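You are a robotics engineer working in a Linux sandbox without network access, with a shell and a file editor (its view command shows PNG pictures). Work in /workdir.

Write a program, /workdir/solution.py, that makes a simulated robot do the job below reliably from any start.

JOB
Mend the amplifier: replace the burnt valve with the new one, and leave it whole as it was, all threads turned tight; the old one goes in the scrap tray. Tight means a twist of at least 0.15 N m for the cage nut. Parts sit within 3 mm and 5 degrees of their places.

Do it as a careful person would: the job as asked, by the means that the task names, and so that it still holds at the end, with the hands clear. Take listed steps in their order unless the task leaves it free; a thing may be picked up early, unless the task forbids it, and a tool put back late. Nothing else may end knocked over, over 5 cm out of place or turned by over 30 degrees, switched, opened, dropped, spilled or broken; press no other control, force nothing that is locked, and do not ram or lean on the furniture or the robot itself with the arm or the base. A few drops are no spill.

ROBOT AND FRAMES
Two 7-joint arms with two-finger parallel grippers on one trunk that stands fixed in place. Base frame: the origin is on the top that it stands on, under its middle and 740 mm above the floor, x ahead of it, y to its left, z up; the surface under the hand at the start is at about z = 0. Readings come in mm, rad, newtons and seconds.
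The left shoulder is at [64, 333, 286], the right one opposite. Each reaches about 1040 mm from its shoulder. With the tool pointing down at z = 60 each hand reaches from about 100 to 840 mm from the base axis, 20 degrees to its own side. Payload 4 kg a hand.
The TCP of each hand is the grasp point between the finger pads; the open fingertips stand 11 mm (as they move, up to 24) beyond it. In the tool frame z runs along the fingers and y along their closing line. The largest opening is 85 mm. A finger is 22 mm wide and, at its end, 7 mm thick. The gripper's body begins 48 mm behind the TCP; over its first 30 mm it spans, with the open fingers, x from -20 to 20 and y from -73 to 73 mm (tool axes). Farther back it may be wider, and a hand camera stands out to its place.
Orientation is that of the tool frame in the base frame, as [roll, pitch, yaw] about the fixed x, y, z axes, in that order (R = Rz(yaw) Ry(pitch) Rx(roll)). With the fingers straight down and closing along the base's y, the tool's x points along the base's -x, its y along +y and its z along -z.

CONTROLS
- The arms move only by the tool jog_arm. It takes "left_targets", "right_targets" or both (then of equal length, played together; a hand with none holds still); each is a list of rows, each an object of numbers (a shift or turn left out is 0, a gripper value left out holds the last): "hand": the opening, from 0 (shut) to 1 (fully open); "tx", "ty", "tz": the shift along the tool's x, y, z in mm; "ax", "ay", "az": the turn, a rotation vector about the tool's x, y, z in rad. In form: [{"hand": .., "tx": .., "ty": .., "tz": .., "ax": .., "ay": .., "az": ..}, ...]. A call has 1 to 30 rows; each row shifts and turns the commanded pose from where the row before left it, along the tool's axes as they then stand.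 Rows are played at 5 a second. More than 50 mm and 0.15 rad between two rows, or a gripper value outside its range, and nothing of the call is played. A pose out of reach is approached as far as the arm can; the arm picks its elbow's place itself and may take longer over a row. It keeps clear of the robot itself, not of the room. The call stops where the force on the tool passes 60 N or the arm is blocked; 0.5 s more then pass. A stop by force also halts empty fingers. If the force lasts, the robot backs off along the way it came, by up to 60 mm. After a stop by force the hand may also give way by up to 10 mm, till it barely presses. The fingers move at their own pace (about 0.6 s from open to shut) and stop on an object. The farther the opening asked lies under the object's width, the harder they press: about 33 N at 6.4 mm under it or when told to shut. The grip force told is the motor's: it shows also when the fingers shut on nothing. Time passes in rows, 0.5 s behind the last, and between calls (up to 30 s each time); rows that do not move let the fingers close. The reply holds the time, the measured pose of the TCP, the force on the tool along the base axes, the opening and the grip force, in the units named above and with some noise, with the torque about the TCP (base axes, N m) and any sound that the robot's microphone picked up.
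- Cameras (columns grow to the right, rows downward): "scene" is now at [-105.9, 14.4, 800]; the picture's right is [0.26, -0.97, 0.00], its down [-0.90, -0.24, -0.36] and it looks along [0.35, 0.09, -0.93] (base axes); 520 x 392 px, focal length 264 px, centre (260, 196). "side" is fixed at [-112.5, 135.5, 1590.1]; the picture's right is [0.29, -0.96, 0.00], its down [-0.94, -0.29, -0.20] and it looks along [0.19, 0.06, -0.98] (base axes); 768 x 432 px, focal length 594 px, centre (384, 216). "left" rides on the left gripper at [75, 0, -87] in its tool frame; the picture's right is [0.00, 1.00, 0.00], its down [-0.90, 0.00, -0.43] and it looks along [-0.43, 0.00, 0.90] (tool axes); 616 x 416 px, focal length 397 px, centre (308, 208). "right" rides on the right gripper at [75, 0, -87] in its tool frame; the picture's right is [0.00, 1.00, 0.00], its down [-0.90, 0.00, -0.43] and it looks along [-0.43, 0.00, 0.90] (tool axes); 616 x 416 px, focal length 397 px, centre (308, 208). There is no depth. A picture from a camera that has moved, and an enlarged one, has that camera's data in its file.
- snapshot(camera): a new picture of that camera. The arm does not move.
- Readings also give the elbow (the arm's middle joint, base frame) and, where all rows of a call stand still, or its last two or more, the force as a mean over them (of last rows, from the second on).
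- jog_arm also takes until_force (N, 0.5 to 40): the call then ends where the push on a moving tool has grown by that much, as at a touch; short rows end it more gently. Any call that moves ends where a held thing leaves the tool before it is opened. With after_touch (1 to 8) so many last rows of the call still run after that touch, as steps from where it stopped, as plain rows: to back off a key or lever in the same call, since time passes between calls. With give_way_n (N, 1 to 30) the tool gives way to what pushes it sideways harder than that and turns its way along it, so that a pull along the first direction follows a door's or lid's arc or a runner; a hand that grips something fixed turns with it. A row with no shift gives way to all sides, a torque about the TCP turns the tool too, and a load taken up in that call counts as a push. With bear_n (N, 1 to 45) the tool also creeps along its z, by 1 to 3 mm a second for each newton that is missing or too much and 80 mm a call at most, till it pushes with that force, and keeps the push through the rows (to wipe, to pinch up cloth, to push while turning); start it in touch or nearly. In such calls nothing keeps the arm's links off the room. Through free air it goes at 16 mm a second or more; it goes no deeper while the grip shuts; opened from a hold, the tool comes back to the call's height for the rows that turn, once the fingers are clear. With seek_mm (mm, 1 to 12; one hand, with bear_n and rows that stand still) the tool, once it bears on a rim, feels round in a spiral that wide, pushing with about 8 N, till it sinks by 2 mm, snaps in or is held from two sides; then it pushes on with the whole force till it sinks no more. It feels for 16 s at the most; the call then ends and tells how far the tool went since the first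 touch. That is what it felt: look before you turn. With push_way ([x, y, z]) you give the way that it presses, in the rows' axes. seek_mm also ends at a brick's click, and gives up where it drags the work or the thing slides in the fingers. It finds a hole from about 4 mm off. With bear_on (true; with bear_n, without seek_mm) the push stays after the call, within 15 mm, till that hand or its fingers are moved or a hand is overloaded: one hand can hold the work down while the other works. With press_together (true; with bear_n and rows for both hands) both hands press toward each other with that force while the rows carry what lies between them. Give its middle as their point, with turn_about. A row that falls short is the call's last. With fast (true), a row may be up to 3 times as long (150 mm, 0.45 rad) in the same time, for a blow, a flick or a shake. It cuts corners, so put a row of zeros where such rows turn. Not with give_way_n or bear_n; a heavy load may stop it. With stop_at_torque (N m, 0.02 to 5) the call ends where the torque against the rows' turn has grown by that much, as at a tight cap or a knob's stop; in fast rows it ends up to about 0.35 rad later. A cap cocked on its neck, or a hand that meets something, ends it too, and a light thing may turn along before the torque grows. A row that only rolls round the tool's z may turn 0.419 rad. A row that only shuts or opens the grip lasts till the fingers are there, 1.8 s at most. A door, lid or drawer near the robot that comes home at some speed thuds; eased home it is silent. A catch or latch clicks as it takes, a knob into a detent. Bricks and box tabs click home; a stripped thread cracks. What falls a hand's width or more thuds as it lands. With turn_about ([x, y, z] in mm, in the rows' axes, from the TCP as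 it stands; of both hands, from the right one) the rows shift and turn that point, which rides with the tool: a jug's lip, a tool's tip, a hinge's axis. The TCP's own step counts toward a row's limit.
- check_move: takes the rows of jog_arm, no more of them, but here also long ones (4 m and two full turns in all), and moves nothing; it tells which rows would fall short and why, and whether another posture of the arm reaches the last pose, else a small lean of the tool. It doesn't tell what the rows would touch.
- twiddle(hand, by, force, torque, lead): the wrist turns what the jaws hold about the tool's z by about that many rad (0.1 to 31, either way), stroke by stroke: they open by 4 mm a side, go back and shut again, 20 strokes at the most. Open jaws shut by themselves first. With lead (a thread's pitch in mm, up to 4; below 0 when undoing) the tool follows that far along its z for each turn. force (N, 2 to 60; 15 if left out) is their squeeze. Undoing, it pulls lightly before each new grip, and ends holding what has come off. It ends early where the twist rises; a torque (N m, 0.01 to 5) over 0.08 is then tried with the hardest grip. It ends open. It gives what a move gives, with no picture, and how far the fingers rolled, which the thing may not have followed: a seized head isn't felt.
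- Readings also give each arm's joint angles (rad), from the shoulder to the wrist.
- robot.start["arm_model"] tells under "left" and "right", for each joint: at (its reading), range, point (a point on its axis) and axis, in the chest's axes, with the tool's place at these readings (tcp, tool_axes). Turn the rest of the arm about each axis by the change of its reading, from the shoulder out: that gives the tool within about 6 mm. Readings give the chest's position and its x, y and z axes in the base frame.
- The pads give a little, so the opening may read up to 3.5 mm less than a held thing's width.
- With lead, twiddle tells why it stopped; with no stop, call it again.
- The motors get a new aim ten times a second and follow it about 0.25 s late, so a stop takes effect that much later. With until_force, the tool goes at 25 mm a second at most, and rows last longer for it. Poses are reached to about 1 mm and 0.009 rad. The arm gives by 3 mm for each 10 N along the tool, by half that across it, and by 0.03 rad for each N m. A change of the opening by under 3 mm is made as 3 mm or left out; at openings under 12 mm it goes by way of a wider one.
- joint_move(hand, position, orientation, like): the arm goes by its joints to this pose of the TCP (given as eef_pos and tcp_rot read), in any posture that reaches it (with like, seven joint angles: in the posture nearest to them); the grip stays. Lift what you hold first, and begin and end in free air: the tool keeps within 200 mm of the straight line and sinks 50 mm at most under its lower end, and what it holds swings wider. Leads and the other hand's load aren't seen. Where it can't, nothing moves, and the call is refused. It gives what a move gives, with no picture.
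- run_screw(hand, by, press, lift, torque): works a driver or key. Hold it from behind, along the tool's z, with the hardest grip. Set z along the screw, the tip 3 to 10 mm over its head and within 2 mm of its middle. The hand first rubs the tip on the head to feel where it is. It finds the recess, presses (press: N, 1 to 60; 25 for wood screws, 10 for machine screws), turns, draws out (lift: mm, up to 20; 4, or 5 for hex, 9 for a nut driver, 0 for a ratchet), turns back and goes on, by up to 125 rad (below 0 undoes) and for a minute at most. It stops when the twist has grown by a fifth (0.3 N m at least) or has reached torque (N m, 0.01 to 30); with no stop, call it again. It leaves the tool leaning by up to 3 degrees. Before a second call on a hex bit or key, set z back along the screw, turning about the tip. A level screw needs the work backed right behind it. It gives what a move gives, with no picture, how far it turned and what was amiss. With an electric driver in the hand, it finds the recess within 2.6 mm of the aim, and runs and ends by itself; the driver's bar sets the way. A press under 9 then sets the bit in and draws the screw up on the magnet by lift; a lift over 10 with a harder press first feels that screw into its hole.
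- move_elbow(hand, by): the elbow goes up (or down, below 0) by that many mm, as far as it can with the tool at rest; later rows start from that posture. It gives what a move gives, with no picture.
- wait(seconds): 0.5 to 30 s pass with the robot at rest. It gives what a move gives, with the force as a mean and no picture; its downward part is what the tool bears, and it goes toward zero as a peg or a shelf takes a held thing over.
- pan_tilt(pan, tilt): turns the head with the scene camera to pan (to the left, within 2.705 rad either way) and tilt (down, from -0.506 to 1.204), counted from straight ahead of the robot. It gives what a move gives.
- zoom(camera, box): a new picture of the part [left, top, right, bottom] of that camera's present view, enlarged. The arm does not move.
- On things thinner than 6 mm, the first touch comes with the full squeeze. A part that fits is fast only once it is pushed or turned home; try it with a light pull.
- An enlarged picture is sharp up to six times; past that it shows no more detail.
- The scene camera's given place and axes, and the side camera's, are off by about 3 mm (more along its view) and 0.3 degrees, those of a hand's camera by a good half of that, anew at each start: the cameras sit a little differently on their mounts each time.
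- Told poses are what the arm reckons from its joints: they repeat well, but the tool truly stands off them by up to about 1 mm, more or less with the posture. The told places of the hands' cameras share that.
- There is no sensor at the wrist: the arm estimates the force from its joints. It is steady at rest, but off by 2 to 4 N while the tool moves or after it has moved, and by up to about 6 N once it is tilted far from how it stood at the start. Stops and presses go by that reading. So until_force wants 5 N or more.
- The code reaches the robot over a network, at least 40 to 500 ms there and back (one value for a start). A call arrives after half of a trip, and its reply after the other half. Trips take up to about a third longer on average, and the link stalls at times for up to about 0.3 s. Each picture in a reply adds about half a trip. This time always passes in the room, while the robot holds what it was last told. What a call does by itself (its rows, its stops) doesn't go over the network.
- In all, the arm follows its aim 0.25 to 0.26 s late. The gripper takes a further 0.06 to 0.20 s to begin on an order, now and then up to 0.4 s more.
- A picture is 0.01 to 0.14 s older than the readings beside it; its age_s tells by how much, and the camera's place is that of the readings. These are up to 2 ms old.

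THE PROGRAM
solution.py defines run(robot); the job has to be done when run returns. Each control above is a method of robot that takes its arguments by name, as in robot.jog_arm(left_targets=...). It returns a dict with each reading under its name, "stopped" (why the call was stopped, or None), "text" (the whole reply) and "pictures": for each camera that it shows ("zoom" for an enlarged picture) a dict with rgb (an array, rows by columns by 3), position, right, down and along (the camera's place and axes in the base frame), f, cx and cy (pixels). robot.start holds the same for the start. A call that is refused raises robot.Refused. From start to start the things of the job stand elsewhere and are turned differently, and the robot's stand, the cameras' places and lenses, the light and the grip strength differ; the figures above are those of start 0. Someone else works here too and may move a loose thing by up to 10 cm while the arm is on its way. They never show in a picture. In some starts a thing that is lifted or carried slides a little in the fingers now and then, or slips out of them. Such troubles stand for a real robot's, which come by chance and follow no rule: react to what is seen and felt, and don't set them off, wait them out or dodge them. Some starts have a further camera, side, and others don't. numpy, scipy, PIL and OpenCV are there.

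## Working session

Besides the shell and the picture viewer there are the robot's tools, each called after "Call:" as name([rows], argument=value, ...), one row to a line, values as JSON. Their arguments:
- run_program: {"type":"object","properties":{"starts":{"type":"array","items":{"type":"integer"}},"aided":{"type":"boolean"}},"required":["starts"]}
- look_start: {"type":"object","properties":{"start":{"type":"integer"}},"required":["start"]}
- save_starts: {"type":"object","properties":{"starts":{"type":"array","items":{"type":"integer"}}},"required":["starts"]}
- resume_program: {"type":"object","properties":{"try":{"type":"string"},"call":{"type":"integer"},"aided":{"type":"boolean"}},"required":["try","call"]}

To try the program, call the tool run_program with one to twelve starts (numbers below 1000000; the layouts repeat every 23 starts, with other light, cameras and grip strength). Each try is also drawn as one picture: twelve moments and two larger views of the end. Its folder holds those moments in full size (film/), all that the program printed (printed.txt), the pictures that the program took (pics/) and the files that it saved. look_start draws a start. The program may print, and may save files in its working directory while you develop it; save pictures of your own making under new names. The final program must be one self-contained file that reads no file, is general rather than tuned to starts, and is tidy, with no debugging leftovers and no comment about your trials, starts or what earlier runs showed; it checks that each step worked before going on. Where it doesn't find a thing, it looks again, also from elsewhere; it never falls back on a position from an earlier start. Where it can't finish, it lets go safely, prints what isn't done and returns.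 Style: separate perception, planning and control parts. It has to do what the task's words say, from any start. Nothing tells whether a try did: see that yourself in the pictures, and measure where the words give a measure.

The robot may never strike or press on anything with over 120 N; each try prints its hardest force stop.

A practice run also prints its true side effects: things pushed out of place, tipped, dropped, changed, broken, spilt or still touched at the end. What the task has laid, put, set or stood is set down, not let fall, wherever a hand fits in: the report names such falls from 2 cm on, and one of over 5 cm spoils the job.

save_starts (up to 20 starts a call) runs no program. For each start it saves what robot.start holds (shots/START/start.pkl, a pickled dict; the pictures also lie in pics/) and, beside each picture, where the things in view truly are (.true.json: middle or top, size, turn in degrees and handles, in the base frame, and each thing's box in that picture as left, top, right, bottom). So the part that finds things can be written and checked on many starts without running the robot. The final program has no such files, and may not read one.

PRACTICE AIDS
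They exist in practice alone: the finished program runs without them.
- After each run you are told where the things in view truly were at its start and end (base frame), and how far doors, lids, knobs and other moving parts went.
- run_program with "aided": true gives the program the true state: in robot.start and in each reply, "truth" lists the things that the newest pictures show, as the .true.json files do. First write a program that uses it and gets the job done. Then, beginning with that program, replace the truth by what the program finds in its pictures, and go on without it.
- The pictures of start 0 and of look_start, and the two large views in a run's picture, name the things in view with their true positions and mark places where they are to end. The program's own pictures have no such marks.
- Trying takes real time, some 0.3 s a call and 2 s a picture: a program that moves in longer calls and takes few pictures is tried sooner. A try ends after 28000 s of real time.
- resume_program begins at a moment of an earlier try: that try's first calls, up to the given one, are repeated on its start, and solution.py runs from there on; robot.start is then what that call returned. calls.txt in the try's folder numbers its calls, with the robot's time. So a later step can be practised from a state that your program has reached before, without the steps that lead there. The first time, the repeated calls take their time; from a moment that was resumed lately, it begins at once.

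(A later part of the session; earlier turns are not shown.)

View /workdir/runs/025_start37/film.png

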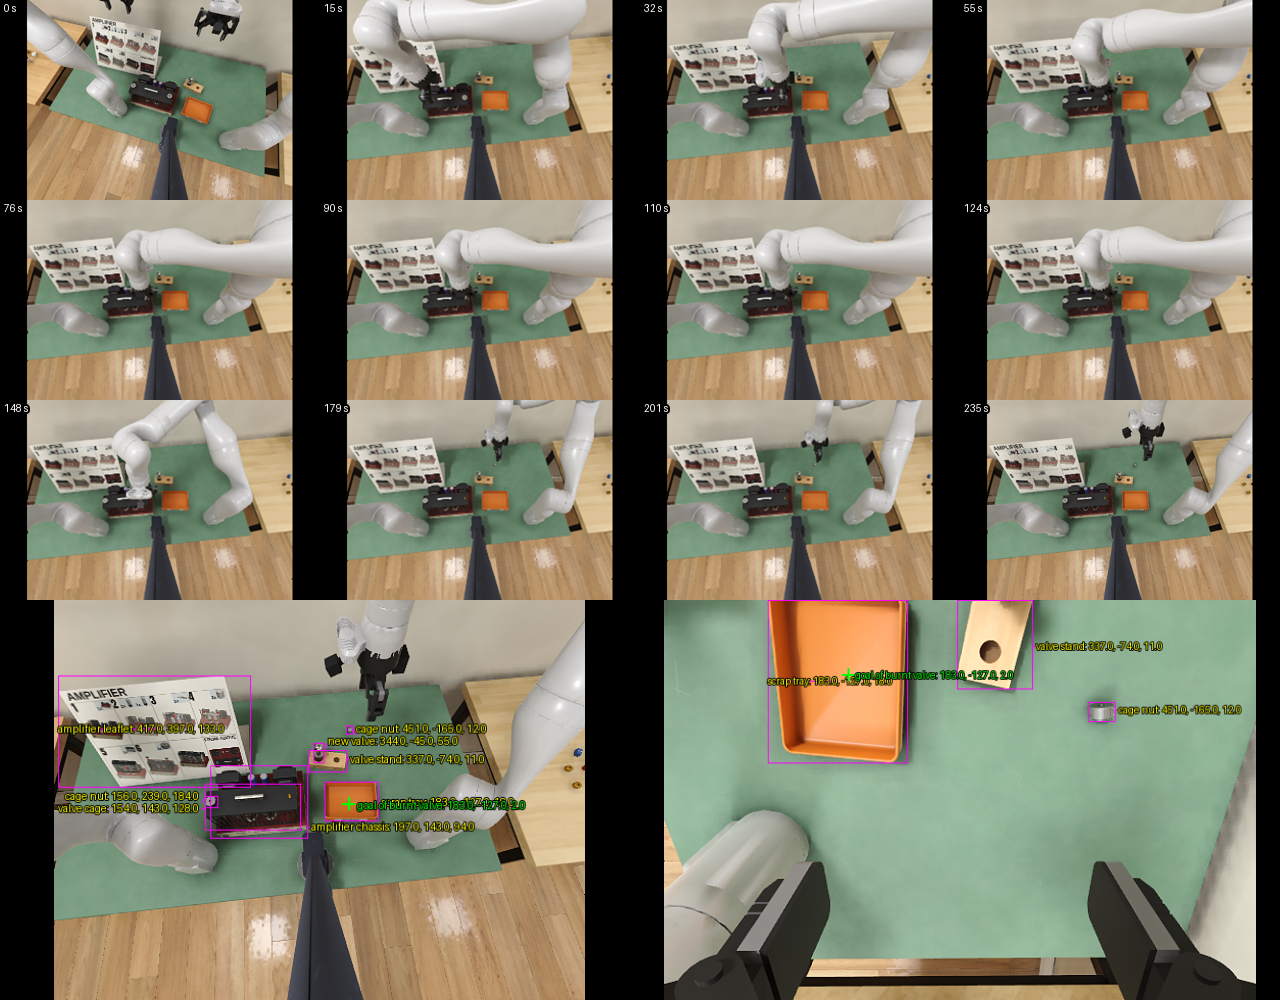

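```bash
cd /workdir/dev; cat build.sh; cat src/a_head.py src/b_perception.py
```

```text
#!/bin/sh
cd /workdir/dev
cat src/a_head.py src/b_perception.py src/c_planning.py > per.py
cat src/[a-e]_*.py > final.py
if [ "$1" = final ]; then cp final.py ../solution.py; else cat final.py src/z_dev.py > ../solution.py; fi
python3 -m pyflakes final.py 2>/dev/null; python3 -c "import ast;ast.parse(open('/workdir/solution.py').read())"; wc -l final.py
"""Replace the burnt valve of the amplifier with the new one.

The right arm takes off the cage nuts, the cage, the clamp caps and the clamp, lays the burnt valve in the
scrap tray, plugs in the new one and puts everything back. Lengths are in mm and angles in degrees. A pose
is (x, y, z, yaw) in the base frame, z being the height of the thing's foot.
"""
from collections import namedtuple
from dataclasses import dataclass
from functools import cached_property

import cv2
import numpy as np
from scipy import ndimage
from scipy.optimize import least_squares
from scipy.spatial.transform import Rotation


class Unfinished(Exception):
    """A step cannot be done."""


class Dropped(Exception):
    """The held part has left the fingers."""


# ======================================================================================================
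# Geometry of the parts
# ======================================================================================================

def heading(degrees):
    angle = np.radians(degrees)
    return np.stack([np.cos(angle), np.sin(angle)], -1)


def bearing(vector):
    return float(np.degrees(np.arctan2(vector[1], vector[0])))


def about_z(degrees):
    cos, sin = heading(degrees)
    return np.array([[cos, -sin, 0], [sin, cos, 0], [0, 0, 1]])


def apart(first, second):
    """Horizontal distance."""
    return float(np.hypot(first[0] - second[0], first[1] - second[1]))


def nearest_angle(angle, wanted, period=180):
    return wanted + (angle - wanted + period / 2) % period - period / 2


def shifted(pose, x=0.0, y=0.0, z=0.0):
    """A pose moved along its own axes."""
    return pose + np.append(about_z(pose[3]) @ [x, y, z], 0)


# An edge is an array of samples, each a point and a tangent in the part's own frame. A shape is a function
# that gives the edges which a camera at `eye` (in that frame) sees.

def ring(radius, z, x=0.0, y=0.0, arc=(0, 360), count=36):
    way = heading(arc[0] + (arc[1] - arc[0]) * (np.arange(count) + 0.5) / count)
    return np.column_stack([[x, y] + radius * way, np.full(count, z), -way[:, 1], way[:, 0], np.zeros(count)])


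def line(start, end, count):
    run = np.subtract(end, start)
    share = (np.arange(count)[:, None] + 0.5) / count
    return np.hstack([start + share * run, np.tile(run / np.linalg.norm(run), (count, 1))])


def oblong(length, width, z, x=0.0, y=0.0, counts=(16, 10)):
    corners = [(x + a * length / 2, y + b * width / 2, z) for a, b in ((-1, -1), (1, -1), (1, 1), (-1, 1))]
    return np.vstack([line(corners[i], corners[(i + 1) % 4], counts[i % 2]) for i in range(4)])


def facing_arc(eye, radius, z, width, far=False):
    middle = bearing(eye) + 180 * far
    return ring(radius, z, arc=(middle - width / 2, middle + width / 2), count=20)


def flanks(eye, radius, low, high):
    side = radius * heading(bearing(eye) + 90)
    return np.vstack([line((*way, low), (*way, high), 4) for way in (side, -side)])


def dome(eye, radius, z):
    """The skyline of a half ball whose centre is at height z."""
    sight = eye - [0, 0, z]
    distance = np.linalg.norm(sight)
    across = np.append(heading(bearing(eye) + 90), 0)
    axes = np.array([across, np.cross(sight / distance, across), sight / distance])
    arc = ring(radius * np.sqrt(1 - (radius / distance) ** 2), radius ** 2 / distance, arc=(0, 180), count=20)
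    return np.hstack([arc[:, :3] @ axes + [0, 0, z], arc[:, 3:] @ axes])


def bore_shape(_eye):
    return [ring(3.15, 15)]


def nut_shape(eye):
    return bore_shape(eye) + [ring(12.05, 15)]


def cap_shape(eye):
    return [facing_arc(eye, 8.4, 0, 150), facing_arc(eye, 8.65, 16.6, 150, far=True), flanks(eye, 8.8, 2, 15)]


def clamp_shape(_eye):
    holes = ((3.5, 64), (3.5, -64), (11.4, 28), (11.4, -28))
    return [oblong(151.6, 34, 3, counts=(16, 6))] + [ring(radius, 3, x, count=12) for radius, x in holes]


def cage_shape(_eye):
    return [oblong(225.4, 67.6, 121, counts=(20, 8)), oblong(69, 8.8, 143.7, counts=(12, 6))]


def valve_shape(eye):
    return [facing_arc(eye, 15.45, 12, 130), facing_arc(eye, 12.95, 35.8, 170), dome(eye, 14.6, 75.5)]


def socket_shape(_eye):
    return [ring(18.05, 12), ring(3.8, 12, count=16)]


def stand_shape(_eye):
    return [oblong(119.6, 54, 22)]


def tray_shape(_eye):
    return [oblong(159, 118, 35)]


def chassis_shape(_eye):
    """The origin lies between the sockets, x runs along the row of studs and y toward the front."""
    deck = oblong(258.2, 177.4, 55, 0, -44.7, counts=(14, 10))
    capacitors = [ring(9.2, 104, x, -100.7, count=20) for x in (-18, 18)]
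    transformers = [oblong(65.3, 29.2, 120.5, x, -96.9, counts=(8, 4)) for x in (-80, 80)]
    return [deck] + capacitors + transformers


def closed_amplifier_shape(eye):
    cage = [edge + [0, 0, 55, 0, 0, 0] for edge in cage_shape(eye)]
    return chassis_shape(eye)[1:] + cage + [ring(12, 191, x, count=20) for x in (-STUD, STUD)]


STUD, PIN, SOCKET = 96.0, 64.0, 28.0    # their distances from the amplifier's origin


@dataclass(frozen=True)
class Kind:
    name: str
    shape: object
    size: tuple
    support: float          # share of its edges that a picture has to confirm
    grip: float = 0.0       # height of the TCP over its foot when it is held
    width: float = 0.0      # opening of the fingers shut on it
    opening: float = 0.0    # opening with which it is approached and left
    home: float = 0.0       # height of its foot when it is in place
    entered: float = 0.0    # its foot comes below this only if it has found its stud, pin or socket
    rim: float = 0.0        # height of its foot when it has missed them

    @property
    def round(self):
        return self.size[0] == self.size[1]


NUT = Kind("cage nut", nut_shape, (25, 25, 15), 0.6, 27, 23.8, 48, 176, 185.5, 188)
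CAGE = Kind("cage", cage_shape, (226, 68, 145), 0.5, 150, 8.8, 40, 55, 59, 70)
CAP = Kind("clamp cap", cap_shape, (17, 17, 18), 0.7, 27, 16, 35, 146, 152, 157)
CLAMP = Kind("clamp", clamp_shape, (152, 34, 22), 0.5, 30, 6.8, 28, 143, 146.5, 157)
VALVE = Kind("valve", valve_shape, (31, 31, 90), 0.65, 73, 29, 46, 57, 68, 70.3)
STAND = Kind("valve stand", stand_shape, (120, 54, 22), 0.5)
TRAY = Kind("scrap tray", tray_shape, (160, 120, 35), 0.4)
AMPLIFIER = Kind("amplifier", closed_amplifier_shape, (260, 184, 200), 0.45)


@dataclass(eq=False)
class Thing:
    kind: Kind
    pose: np.ndarray


# ======================================================================================================
# Perception
# ======================================================================================================

Fit = namedtuple("Fit", "pose support")

MAP_PITCH = 5.0
MAP_POINTS = np.stack(np.meshgrid(np.arange(-50, 700, MAP_PITCH), np.arange(-600, 450, MAP_PITCH),
                                  indexing="ij"), -1)


class View:
    """A picture with its camera; `mount` corrects the told place and axes of the camera."""

    def __init__(self, picture, mount=np.zeros(6)):
        axes = np.array([picture[key] for key in ("right", "down", "along")], float)
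        self.picture = picture
        self.eye = np.asarray(picture["position"], float) + mount[:3] @ axes
        self.axes = Rotation.from_rotvec(mount[3:]).as_matrix() @ axes
        self.focal = picture["f"]
        self.centre = np.array([picture["cx"], picture["cy"]]) - 0.5
        self.size = np.array(picture["rgb"].shape[1::-1])

    @cached_property
    def image(self):
        return cv2.GaussianBlur(self.picture["rgb"].astype(np.float32), (0, 0), 0.7)

    @cached_property
    def edge_field(self):
        """Per pixel, the edge's doubled direction as a complex number whose size saturates at one."""
        smooth = cv2.GaussianBlur(self.image, (0, 0), 1.0)
        slope = (cv2.Sobel(smooth, cv2.CV_32F, 1, 0) + 1j * cv2.Sobel(smooth, cv2.CV_32F, 0, 1)) / 8
        return np.pad((slope ** 2).sum(-1) / ((np.abs(slope) ** 2).sum(-1) + 36), 1)

    def project(self, points):
        local = (points - self.eye) @ self.axes.T
        return self.centre + self.focal * local[..., :2] / np.maximum(local[..., 2:], 1.0)

    def shows(self, pixels):
        return ((pixels >= 2) & (pixels <= self.size - 3)).all(-1)

    def sample(self, pixels):
        places = np.float32(pixels).reshape(-1, pixels.shape[-2], 2)
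        return cv2.remap(self.image, places, None, cv2.INTER_LINEAR).reshape(*pixels.shape[:-1], 3)

    def colours(self, xy, z):
        """The colours seen at these points of a level plane."""
        return self.sample(self.project(np.insert(np.asarray(xy, float), 2, z, axis=-1)))

    def mm_per_pixel(self, pose):
        return float((pose[:3] - self.eye) @ self.axes[2]) / self.focal


def grid(radius, step):
    """Level shifts that fill a disc."""
    ticks = step * np.arange(-np.ceil(radius / step), np.ceil(radius / step) + 1)
    shifts = np.stack([*np.meshgrid(ticks, ticks), np.zeros((len(ticks), len(ticks)))], -1).reshape(-1, 3)
    return shifts[np.linalg.norm(shifts, axis=1) <= radius + step / 2]


def visible_edges(view, shape, pose):
    return np.vstack(shape((view.eye - pose[:3]) @ about_z(pose[3])))


def trace(view, edges, pose, shifts=np.zeros(3)):
    """Where the edge samples fall in the picture, and their normals there."""
    turn = about_z(pose[3]).T
    points = edges[:, :3] @ turn + pose[:3] + shifts
    pixels = view.project(points)
    along = view.project(points + edges[:, 3:] @ turn) - pixels
    along /= np.linalg.norm(along, axis=-1, keepdims=True) + 1e-9
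    return pixels, along[..., ::-1] * [1, -1]


def edge_scores(view, shape, pose, shifts):
    pixels, normals = trace(view, visible_edges(view, shape, pose), pose, shifts[:, None])
    cells = np.clip(np.rint(pixels) + 1, 0, view.size + 1).astype(int)
    facing = (normals[..., 0] - 1j * normals[..., 1]) ** 2
    return (view.edge_field[cells[..., 1], cells[..., 0]] * facing).real.mean(1)


def candidates(view, shape, guess, shifts, turns=(0,), count=1):
    """The best few distinct poses among the shifts and turns of a guess."""
    scores = np.array([edge_scores(view, shape, guess + [0, 0, 0, turn], shifts) for turn in turns])
    for _ in range(count):
        turn, shift = np.unravel_index(scores.argmax(), scores.shape)
        if scores[turn, shift] > -1:
            yield guess + np.append(shifts[shift], turns[turn])
        scores[:, np.linalg.norm(shifts - shifts[shift], axis=1) < 12] = -1


def edge_offsets(view, pixels, normals, reach):
    """For each sample, the way along its normal to the likeliest edge (NaN where there is none)."""
    ticks = np.arange(-reach - 1, reach + 1.1, 0.5)
    across = pixels[:, None] + ticks[:, None] * normals[:, None]
    beside = normals[:, None, ::-1] * [1, -1]
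    profile = sum(view.sample(across + side * beside) for side in (-1, 0, 1)) / 3
    slope = np.linalg.norm(profile[:, 2:] - profile[:, :-2], axis=-1)
    before, middle, after = slope[:, :-2], slope[:, 1:-1], slope[:, 2:]
    peaks = (middle >= before) & (middle > after) & (middle > 6)
    merit = peaks * np.sqrt(middle) * np.exp(-(ticks[2:-2] / reach) ** 2)
    best = np.arange(len(pixels)), merit.argmax(1)
    bend = np.minimum(before[best] - 2 * middle[best] + after[best], -1e-6)
    offsets = ticks[2:-2][best[1]] + 0.25 * (before[best] - after[best]) / bend
    return np.where((merit[best] > 0) & view.shows(pixels), offsets, np.nan)


def refine(view, shape, start, spread):
    """Fit a shape to the picture's edges; `spread` tells how far each number of the pose may stray."""
    pose = np.array(start, float)
    stiffness = 1 / np.maximum(spread, 1e-3) ** 2
    for reach in (4, 3, 2, 2):
        edges = visible_edges(view, shape, pose)
        pixels, normals = trace(view, edges, pose)
        offsets = edge_offsets(view, pixels, normals, reach)
        seen = np.isfinite(offsets)
        slopes = np.stack([10 * ((trace(view, edges, pose + nudge)[0] - pixels) * normals).sum(1)
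                           for nudge in 0.1 * np.eye(4)], 1)[seen]
        misses = offsets[seen]
        for _ in range(5):
            weighted = slopes.T / (1 + (3 * misses / reach) ** 2)
            change = np.linalg.solve(weighted @ slopes + np.diag(stiffness),
                                     weighted @ offsets[seen] + stiffness * (start - pose))
            misses = offsets[seen] - slopes @ change
        pose += change
    shown = max(view.shows(pixels).sum(), 0.7 * len(pixels))
    return Fit(pose, float(np.sum(np.abs(misses) < 1.2) / shown))


def locate(view, shape, guess, radius, swing=0.0, avoid=()):
    """The best fit within `radius` and `swing` of a guess, away from the places to avoid."""
    step = max(2 * view.mm_per_pixel(guess) * (1.5 if swing > 30 else 1), 0.5)
    extent = np.linalg.norm(visible_edges(view, shape, guess)[:, :2], axis=1).max()
    turn_step = np.degrees(1.5 * step / extent)
    turns = turn_step * np.arange(-np.ceil(swing / turn_step), np.ceil(swing / turn_step) + 1)
    fits = [refine(view, shape, pose, [3, 3, 0, 3 if swing else 0])
            for pose in candidates(view, shape, guess, grid(radius, step), turns, 1 + int(radius // 30))]
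    fits = [fit for fit in fits if all(apart(fit.pose, place) > 12 for place in avoid)]
    return max(fits, key=lambda fit: fit.support, default=Fit(guess, 0.0))


def locate_height(view, shape, guess, below, above):
    """The fit of a shape whose place is known but for its height."""
    shifts = np.arange(-below, above + 0.1, 0.5)[:, None] * [0, 0, 1]
    return refine(view, shape, next(candidates(view, shape, guess, shifts)), [0.1, 0.1, 3, 0.2])


def hues(colours):
    """Logarithms of red over green and of green over blue."""
    logs = np.log(colours + 10)
    return logs[..., 0] - logs[..., 1], logs[..., 1] - logs[..., 2]


def is_table(colours):
    red, yellow = hues(colours)
    return (red < -0.02) & (yellow - red > 0.2)


def is_orange(colours):
    red, yellow = hues(colours)
    return (red > 0.2) & (yellow > 0.4) & (red + yellow > 0.9) & (colours[..., 0] > 110)


def is_wood(colours):
    red, yellow = hues(colours)
    return (red > 0.05) & (red < 0.4) & (red + yellow > 0.33) & (yellow < 0.65) & (colours.mean(-1) > 90)


def is_dark(colours):
    return (colours[..., 1] < 75) & ~is_table(colours) & ~is_orange(colours)


def free_table(view):
    """Map of the bare table top."""
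    return ndimage.binary_opening(is_table(view.colours(MAP_POINTS, 0)), iterations=2)


def find_by_colour(view, kind, has_colour, z, swing):
    """Look all over the table for a big thing that shows this colour at height z."""
    free = free_table(view)
    if not free.any():
        return None
    corners = cv2.convexHull(np.argwhere(free)[:, ::-1].astype(np.int32))
    table = cv2.fillConvexPoly(np.zeros(free.shape, np.uint8), corners, 1) > 0
    matches = has_colour(view.colours(MAP_POINTS, z)) & table & (MAP_POINTS[..., 0] > -20)
    share = ndimage.uniform_filter(matches.astype(float), int(kind.size[1] / MAP_PITCH))
    fits = []
    while len(fits) < 4 and share.max() > 0.25:
        centre = MAP_POINTS[np.unravel_index(share.argmax(), share.shape)]
        fits.append(locate(view, kind.shape, np.array([*centre, 0, 90]), 0.35 * kind.size[0], swing))
        share[np.linalg.norm(MAP_POINTS - centre, axis=-1) < kind.size[1]] = 0
    best = max(fits, key=lambda fit: fit.support, default=None)
    return best.pose if best and best.support >= 0.7 else None


def find_burnt_side(view, amplifier):
    """The offset of the burnt valve's socket. Its top is an even milky white; a sound one's mirrors."""
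    evenness = {}
    for side in (-SOCKET, SOCKET):
        centre = shifted(amplifier, side, z=VALVE.home + 75.5)[:3]
        spots = view.project(centre) + grid(11, 1)[:, :2] / view.mm_per_pixel(centre)
        brightness = np.log(view.sample(spots).mean(-1) + 10)
        evenness[side] = np.percentile(brightness, 15) - brightness.std()
    burnt, sound = sorted(evenness, key=evenness.get, reverse=True)
    return burnt if evenness[burnt] - evenness[sound] > 0.1 else None


def tray_floor(view, tray):
    """The colours on the tray's floor."""
    spots = np.stack(np.meshgrid(np.arange(-64, 65, 4), np.arange(-44, 45, 4)), -1).reshape(-1, 2)
    return view.colours(tray[:2] + spots @ about_z(tray[3])[:2, :2].T, 15)


def calibrate(sightings, places):
    """The hand camera's mount and the nuts' places, from sightings (picture, nut's index, pixel)."""
    def misfit(guess):
        mount, nuts = guess[:6], np.column_stack([guess[7:].reshape(-1, 2), np.full(len(places), guess[6])])
        misses = [View(picture, mount).project(nuts[index] + [0, 0, NUT.home + 15]) - pixel
                  for picture, index, pixel in sightings]
        return np.concatenate([np.ravel(misses) / 0.4, guess[:7] / scale[:7]])

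    scale = np.concatenate([[1.7, 1.7, 3.5, 0.003, 0.003, 0.003, 0.5], np.ones(2 * len(places))])
    best = least_squares(misfit, np.append(np.zeros(7), places), x_scale=scale, loss="soft_l1", f_scale=2).x
    return best[:6], best[7:].reshape(-1, 2)
```

```bash
cd /workdir/dev; cat src/c_planning.py src/d_arm.py
```

```text
# ======================================================================================================
# Planning
# ======================================================================================================

RIGHT_SHOULDER = np.array([64.0, -333.0, 286.0])
LEFT_SHOULDER = np.array([64.0, 333.0, 286.0])
WRIST = 310.0               # from the TCP back to the wrist joint
CRUISE = 250.0              # at this height the fingertips pass over everything
SHELF_X, SHELF_Z = 340.0, 315.0     # farther out than this, the TCP stays that low: a shelf hangs there
STROKE = 3.2                # rad that the hand turns a nut with one grip

Box = namedtuple("Box", "pose size")


def attitude(yaw, tilt=0.0, roll=0.0):
    """Tool axes: fingers down, the camera toward `yaw`, the fingers then tipped that way by `tilt`."""
    pointing = Rotation.from_euler("ZY", [yaw, -tilt], degrees=True).as_matrix()
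    return pointing @ np.diag([1.0, -1.0, -1.0]) @ about_z(roll)


def within_reach(tcp, angles):
    wrist = tcp - WRIST * attitude(*angles)[:, 2]
    return 249 < np.linalg.norm(wrist - RIGHT_SHOULDER) < 700


def greatest_yaw(place):
    """How far the camera may swing round a place before it nears the left shoulder."""
    return bearing(LEFT_SHOULDER[:2] - place[:2]) - 42 if apart(LEFT_SHOULDER, place) < 210 else 175.0


def stroke_range(place):
    return greatest_yaw(place) - np.degrees(STROKE), greatest_yaw(place)


def home_pose(amplifier, kind, offset):
    return shifted(amplifier, offset, z=kind.home)


def working_yaw(kind, home, tilt=0.0):
    """The hand's yaw at a part's place in the amplifier. A tilted hand turns its camera off the studs."""
    if tilt:
        return home[3] - 35
    return min(home[3], greatest_yaw(home)) if kind in (NUT, CAP) else home[3]


def obstacles(amplifier, things):
    fixed = [Box(np.zeros(4), (110, 110, 800)),
             Box(shifted(amplifier, y=-43), (260, 184, 55)),
             Box(shifted(amplifier, y=-97), (228, 66, 122)),
             Box(amplifier, (226, 68, 200))]
    return fixed + [Box(thing.pose, thing.kind.size) for thing in things]


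def distance_to(box, points):
    """From points to a box that stands on the table."""
    local = (points - [*box.pose[:2], 0]) @ about_z(box.pose[3])
    limits = [box.size[0] / 2, box.size[1] / 2, box.pose[2] + box.size[2]]
    return np.linalg.norm(np.maximum(np.abs(local) - limits, 0), axis=-1)


def clearance(tcp, angles, opening, boxes):
    """The least gap between the hand, taken as a set of balls, and the boxes."""
    fingers = [(0, side * y, z, radius) for side in (-1, 1)
               for y, z, radius in ((opening / 2 + 2, 14, 11), (opening / 2 + 8, -12, 14), (48, -55, 22))]
    body = [(0, 0, -110, 40), (72, 0, -105, 32)] + [(0, 0, -z, 46) for z in np.arange(150, WRIST + 1, 40)]
    balls = np.array(fingers + body)
    centres = tcp + balls[:, :3] @ attitude(*angles).T
    return min((distance_to(box, centres) - balls[:, 3]).min() for box in boxes)


def grasp_angles(thing, boxes):
    """Yaw and tilt for picking a loose thing up: in reach, clear of its neighbours, upright if possible."""
    kind, tcp = thing.kind, thing.pose[:3] + [0, 0, thing.kind.grip]
    if kind.round:
        yaws = np.arange(0, 166, 15)
    else:
        yaws = [yaw for yaw in thing.pose[3] % 180 + np.array([-180, 0, 180]) if -40 < yaw < 200]
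    tilts = (0, -6, -12, -18, -24) if kind is VALVE else (0,)
    options = [(yaw, tilt) for yaw in yaws for tilt in tilts if within_reach(tcp, (yaw, tilt))]
    if not options:
        raise Unfinished(f"the {kind.name} is out of reach")
    return max(options, key=lambda angles: min(clearance(tcp, angles, kind.opening, boxes), 15)
               - 0.03 * abs(angles[0] - 90) - 0.5 * abs(angles[1]))


def parking_pose(kind, free, boxes):
    """A place on the bare table, handy for the right arm, with room for the part and for the hand."""
    wish = (485, -30) if kind is CAGE else (420, -270)
    length, width, height = kind.size
    room = MAP_PITCH * ndimage.distance_transform_edt(np.pad(free, 1))[1:-1, 1:-1]
    room = ndimage.minimum_filter1d(room, 1 + int((length - width) / MAP_PITCH), axis=1) - width / 2
    lack = np.maximum(55 - room, 0)
    for box in boxes:
        spine = [np.insert(MAP_POINTS + [0, y], 2, 0, axis=-1) for y in np.linspace(-0.5, 0.5, 7) * (length - width)]
        gap = distance_to(box, np.array(spine)).min(0) - width / 2
        lack += np.maximum((90 if max(height, box.size[2]) > 60 else 42) - gap, 0)
        room = np.minimum(room, gap)
    reach = np.linalg.norm(MAP_POINTS - RIGHT_SHOULDER[:2], axis=-1)
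    usable = (room > 18) & (reach > 270) & (reach < 600) & (MAP_POINTS[..., 0] <= 525)
    if not usable.any():
        raise Unfinished(f"there is no room on the table for the {kind.name}")
    cost = np.where(usable, np.linalg.norm(MAP_POINTS - wish, axis=-1) + 8 * lack, np.inf)
    return np.array([*MAP_POINTS[np.unravel_index(cost.argmin(), cost.shape)], 0, 90])


def route(start, goal, height):
    """Positions from start to goal by way of a height, which is given up under the shelf."""
    def raised(point):
        return [*point[:2], height if point[0] <= SHELF_X else min(height, SHELF_Z)]

    points = [raised(start), raised(goal), list(goal)]
    outer = max(start, goal, key=lambda point: point[0])
    if height > SHELF_Z and outer[0] > SHELF_X:
        points.insert(1, [SHELF_X, outer[1], height])
    return points


def tray_path(spot, yaw):
    """Waypoints that bring a held valve over a spot in the tray, and nearly lay it down there."""
    return np.array([[*(spot - back * heading(yaw)), z, yaw, tilt, roll]
                     for back, z, tilt, roll in ((70, 240, 25, 0), (45, 200, 55, 15), (18, 95, 55, 15), (18, 42, 55, 15))])


def tray_paths(tray, boxes):
    """The ways in which the hand can lay the valve in the tray, the best first."""
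    rated = []
    for yaw in range(100, 226, 5):
        for along in (0, -12, 12, -24, 24):
            path = tray_path(shifted(tray, along)[:2], yaw)
            tcp, angles = path[-1, :3] + [0, 0, 8], path[-1, 3:]
            gap = clearance(tcp, angles, VALVE.opening, boxes)
            if within_reach(tcp, angles) and gap > -5 and abs(along) + 45 * abs(heading(yaw - tray[3])[0]) < 56:
                rated.append((min(gap, 25) - 0.1 * abs(yaw - 160) - 0.15 * abs(along), path))
    return [path for _, path in sorted(rated, key=lambda entry: -entry[0])]


def probing_offsets(pitch):
    """Where to try for a hole: twice at its reckoned place, then on two rings round that."""
    rings = [pitch * heading(np.arange(0, 360, 60)), 2 * pitch * heading(np.arange(0, 360, 30))]
    return np.vstack([np.zeros((2, 2))] + rings)


# ======================================================================================================
# Control: the arm
# ======================================================================================================

FULL_OPENING = 85.0
GIVE = 0.3      # mm per N along the tool


class Arm:
    """One arm. A waypoint is (x, y, z), then optionally yaw, tilt and roll as in `attitude`.

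    The robot's rows are steps from the commanded pose, so that pose is tracked here as the aim.
    """

    def __init__(self, robot, side):
        self.robot, self.side, self.reply = robot, side, robot.start
        self.sounds = []
        self.held_width = None
        self.angles = np.array([50.0, 0.0, 0.0])
        self.reset_aim()

    def reading(self, name):
        return np.array(self.reply[f"{self.side}_{name}"], float)

    @property
    def position(self):
        return self.reading("eef_pos")

    @property
    def axes(self):
        return Rotation.from_euler("xyz", self.reading("tcp_rot")).as_matrix()

    @property
    def yaw(self):
        return nearest_angle(bearing(self.axes[:, 0]), self.angles[0], 360)

    @property
    def push(self):
        """The upward force on the tool."""
        return self.reading("ft_force")[2]

    @property
    def width(self):
        return float(self.reading("gripper_width"))

    def reset_aim(self):
        self.aim, self.aim_axes = self.position, self.axes
        if not self.angles[2]:
            self.angles[0] = self.yaw

    def call(self, control, **arguments):
        self.reply = getattr(self.robot, control)(**arguments)
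        self.sounds += [line for line in self.reply["text"].splitlines() if line.startswith("heard")]
        return self.reply["stopped"]

    def heard(self, sound):
        return any(sound in line for line in self.sounds)

    def jog(self, rows, **options):
        """Play rows. Returns whether the touch or twist asked for in the options ended them."""
        stopped = self.call("jog_arm", **{f"{self.side}_targets": rows}, **options)
        fell_short = "out of reach" in self.reply["text"]
        as_asked = bool(stopped) and "asked" in stopped
        if as_asked and "until_force" in options:
            self.aim[2] = self.position[2]
        elif stopped or fell_short:
            self.reset_aim()
        if stopped and not as_asked:
            self.call("wait", seconds=0.6)
        if self.held_width and self.width < self.held_width / 2:
            self.held_width = None
            raise Dropped
        if fell_short or (stopped and not as_asked):
            raise Unfinished(f"the {self.side} arm did not get through: {stopped or 'out of reach'}")
        return as_asked

    def rows(self, waypoints, step):
        """The rows along straight lines through the waypoints, and the aim and angles where they end."""
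        rows, aim, aim_axes, angles = [], self.aim, self.aim_axes, self.angles
        for waypoint in waypoints:
            start, run = aim, waypoint[:3] - aim
            swing = np.append(waypoint[3:], angles[len(waypoint) - 3:]) - angles
            leftover = Rotation.from_matrix(attitude(*angles).T @ aim_axes).as_rotvec()
            turning = np.abs(swing).sum() + np.degrees(np.linalg.norm(leftover))
            count = int(max(1, np.ceil(np.linalg.norm(run) / step), np.ceil(turning / 8)))
            for share in np.arange(1, count + 1) / count:
                axes = attitude(*(angles + share * swing)) @ Rotation.from_rotvec((1 - share) * leftover).as_matrix()
                shift = np.round(aim_axes.T @ (start + share * run - aim), 1)
                turn = np.round(Rotation.from_matrix(aim_axes.T @ axes).as_rotvec(), 3)
                rows.append(dict(zip(("tx", "ty", "tz", "ax", "ay", "az"), [*shift.tolist(), *turn.tolist()])))
                aim, aim_axes = aim + aim_axes @ shift, aim_axes @ Rotation.from_rotvec(turn).as_matrix()
            angles = angles + swing
        return rows, (aim, aim_axes, angles)

    def can_follow(self, waypoints):
        rows, _ = self.rows(waypoints, 48)
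        reply = self.robot.check_move(**{f"{self.side}_targets": rows[:30]})
        return not reply.get(f"{self.side} hand would fall short")

    def move(self, *waypoints, step=45.0, opening=None):
        """Go through the waypoints and come to rest."""
        rows, end = self.rows(waypoints, step)
        if opening is not None:
            rows[0]["hand"] = opening / FULL_OPENING
        rows += [{"tz": 0.0}] * 2
        self.aim, self.aim_axes, self.angles = end
        for first in range(0, len(rows), 30):
            self.jog(rows[first:first + 30])

    def rise(self, by, step=45.0):
        self.move(self.aim + [0, 0, by], step=step)

    def feel(self, z, force=6.0, step=3.0):
        """Go up or down until the TCP is at height z or meets something. Returns whether it met something."""
        rows, end = self.rows([self.aim + [0, 0, z - self.position[2]]], step)
        self.aim, self.aim_axes, self.angles = end
        return any(self.jog(rows[first:first + 30], until_force=force) for first in range(0, len(rows), 30))

    def travel(self, goal, angles, height=CRUISE, opening=None):
        """From free air to a goal, by way of a height at which nothing is in the way."""
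        self.aim = self.position
        if apart(self.aim, goal) < 15 and abs(angles[0] - self.angles[0]) < 20:
            height = max(self.aim[2], goal[2])
        up, *across = route(self.aim, goal, max(height, goal[2]))
        angles = np.append(angles, np.zeros(3 - len(angles)))
        self.move(up, *[[*point, *angles] for point in across], opening=opening)

    def settle(self, goal, yaw=None):
        """Go to a place close by, correcting by the readings."""
        for _ in range(3):
            miss, turn = goal - self.position, 0.0 if yaw is None else yaw - self.yaw
            if np.hypot(*miss[:2]) < 0.35 and abs(miss[2]) < 1 and abs(turn) < 0.15:
                return
            self.move([*(self.aim + miss), self.angles[0] + turn], step=20)

    def grip(self, opening):
        if opening:
            self.held_width = None
        self.jog([{"hand": opening / FULL_OPENING}])

    def stroke(self, way, opening, sink=0.0, **options):
        """Roll the hand by one stroke, clockwise from above if `way` is 1, with the fingers at an opening."""
        sinks = np.diff(np.round(np.linspace(0, sink, 9), 1))
        rows = [{"az": way * STROKE / 8, "tz": float(part)} for part in sinks]
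        self.aim = self.aim + sink * self.aim_axes[:, 2]
        self.aim_axes = self.aim_axes @ about_z(np.degrees(way * STROKE))
        self.angles[0] -= np.degrees(way * STROKE) / 2
        twisted = self.jog([{"hand": opening / FULL_OPENING}] + rows, **options)
        self.angles[0] -= 0 if twisted else np.degrees(way * STROKE) / 2
        return twisted

    def tighten(self, torque):
        """Turn what is between the fingers a little further. Returns whether the torque was reached."""
        stopped = self.call("twiddle", hand=self.side, by=3, lead=1, torque=torque)
        self.reset_aim()
        return bool(stopped) and "torque asked" in stopped

    def unload(self):
        for _ in range(4):
            if self.push > 4:
                self.rise(0.9 * GIVE * self.push, step=2)

    def raise_elbow(self):
        self.call("move_elbow", hand=self.side, by=300)
```

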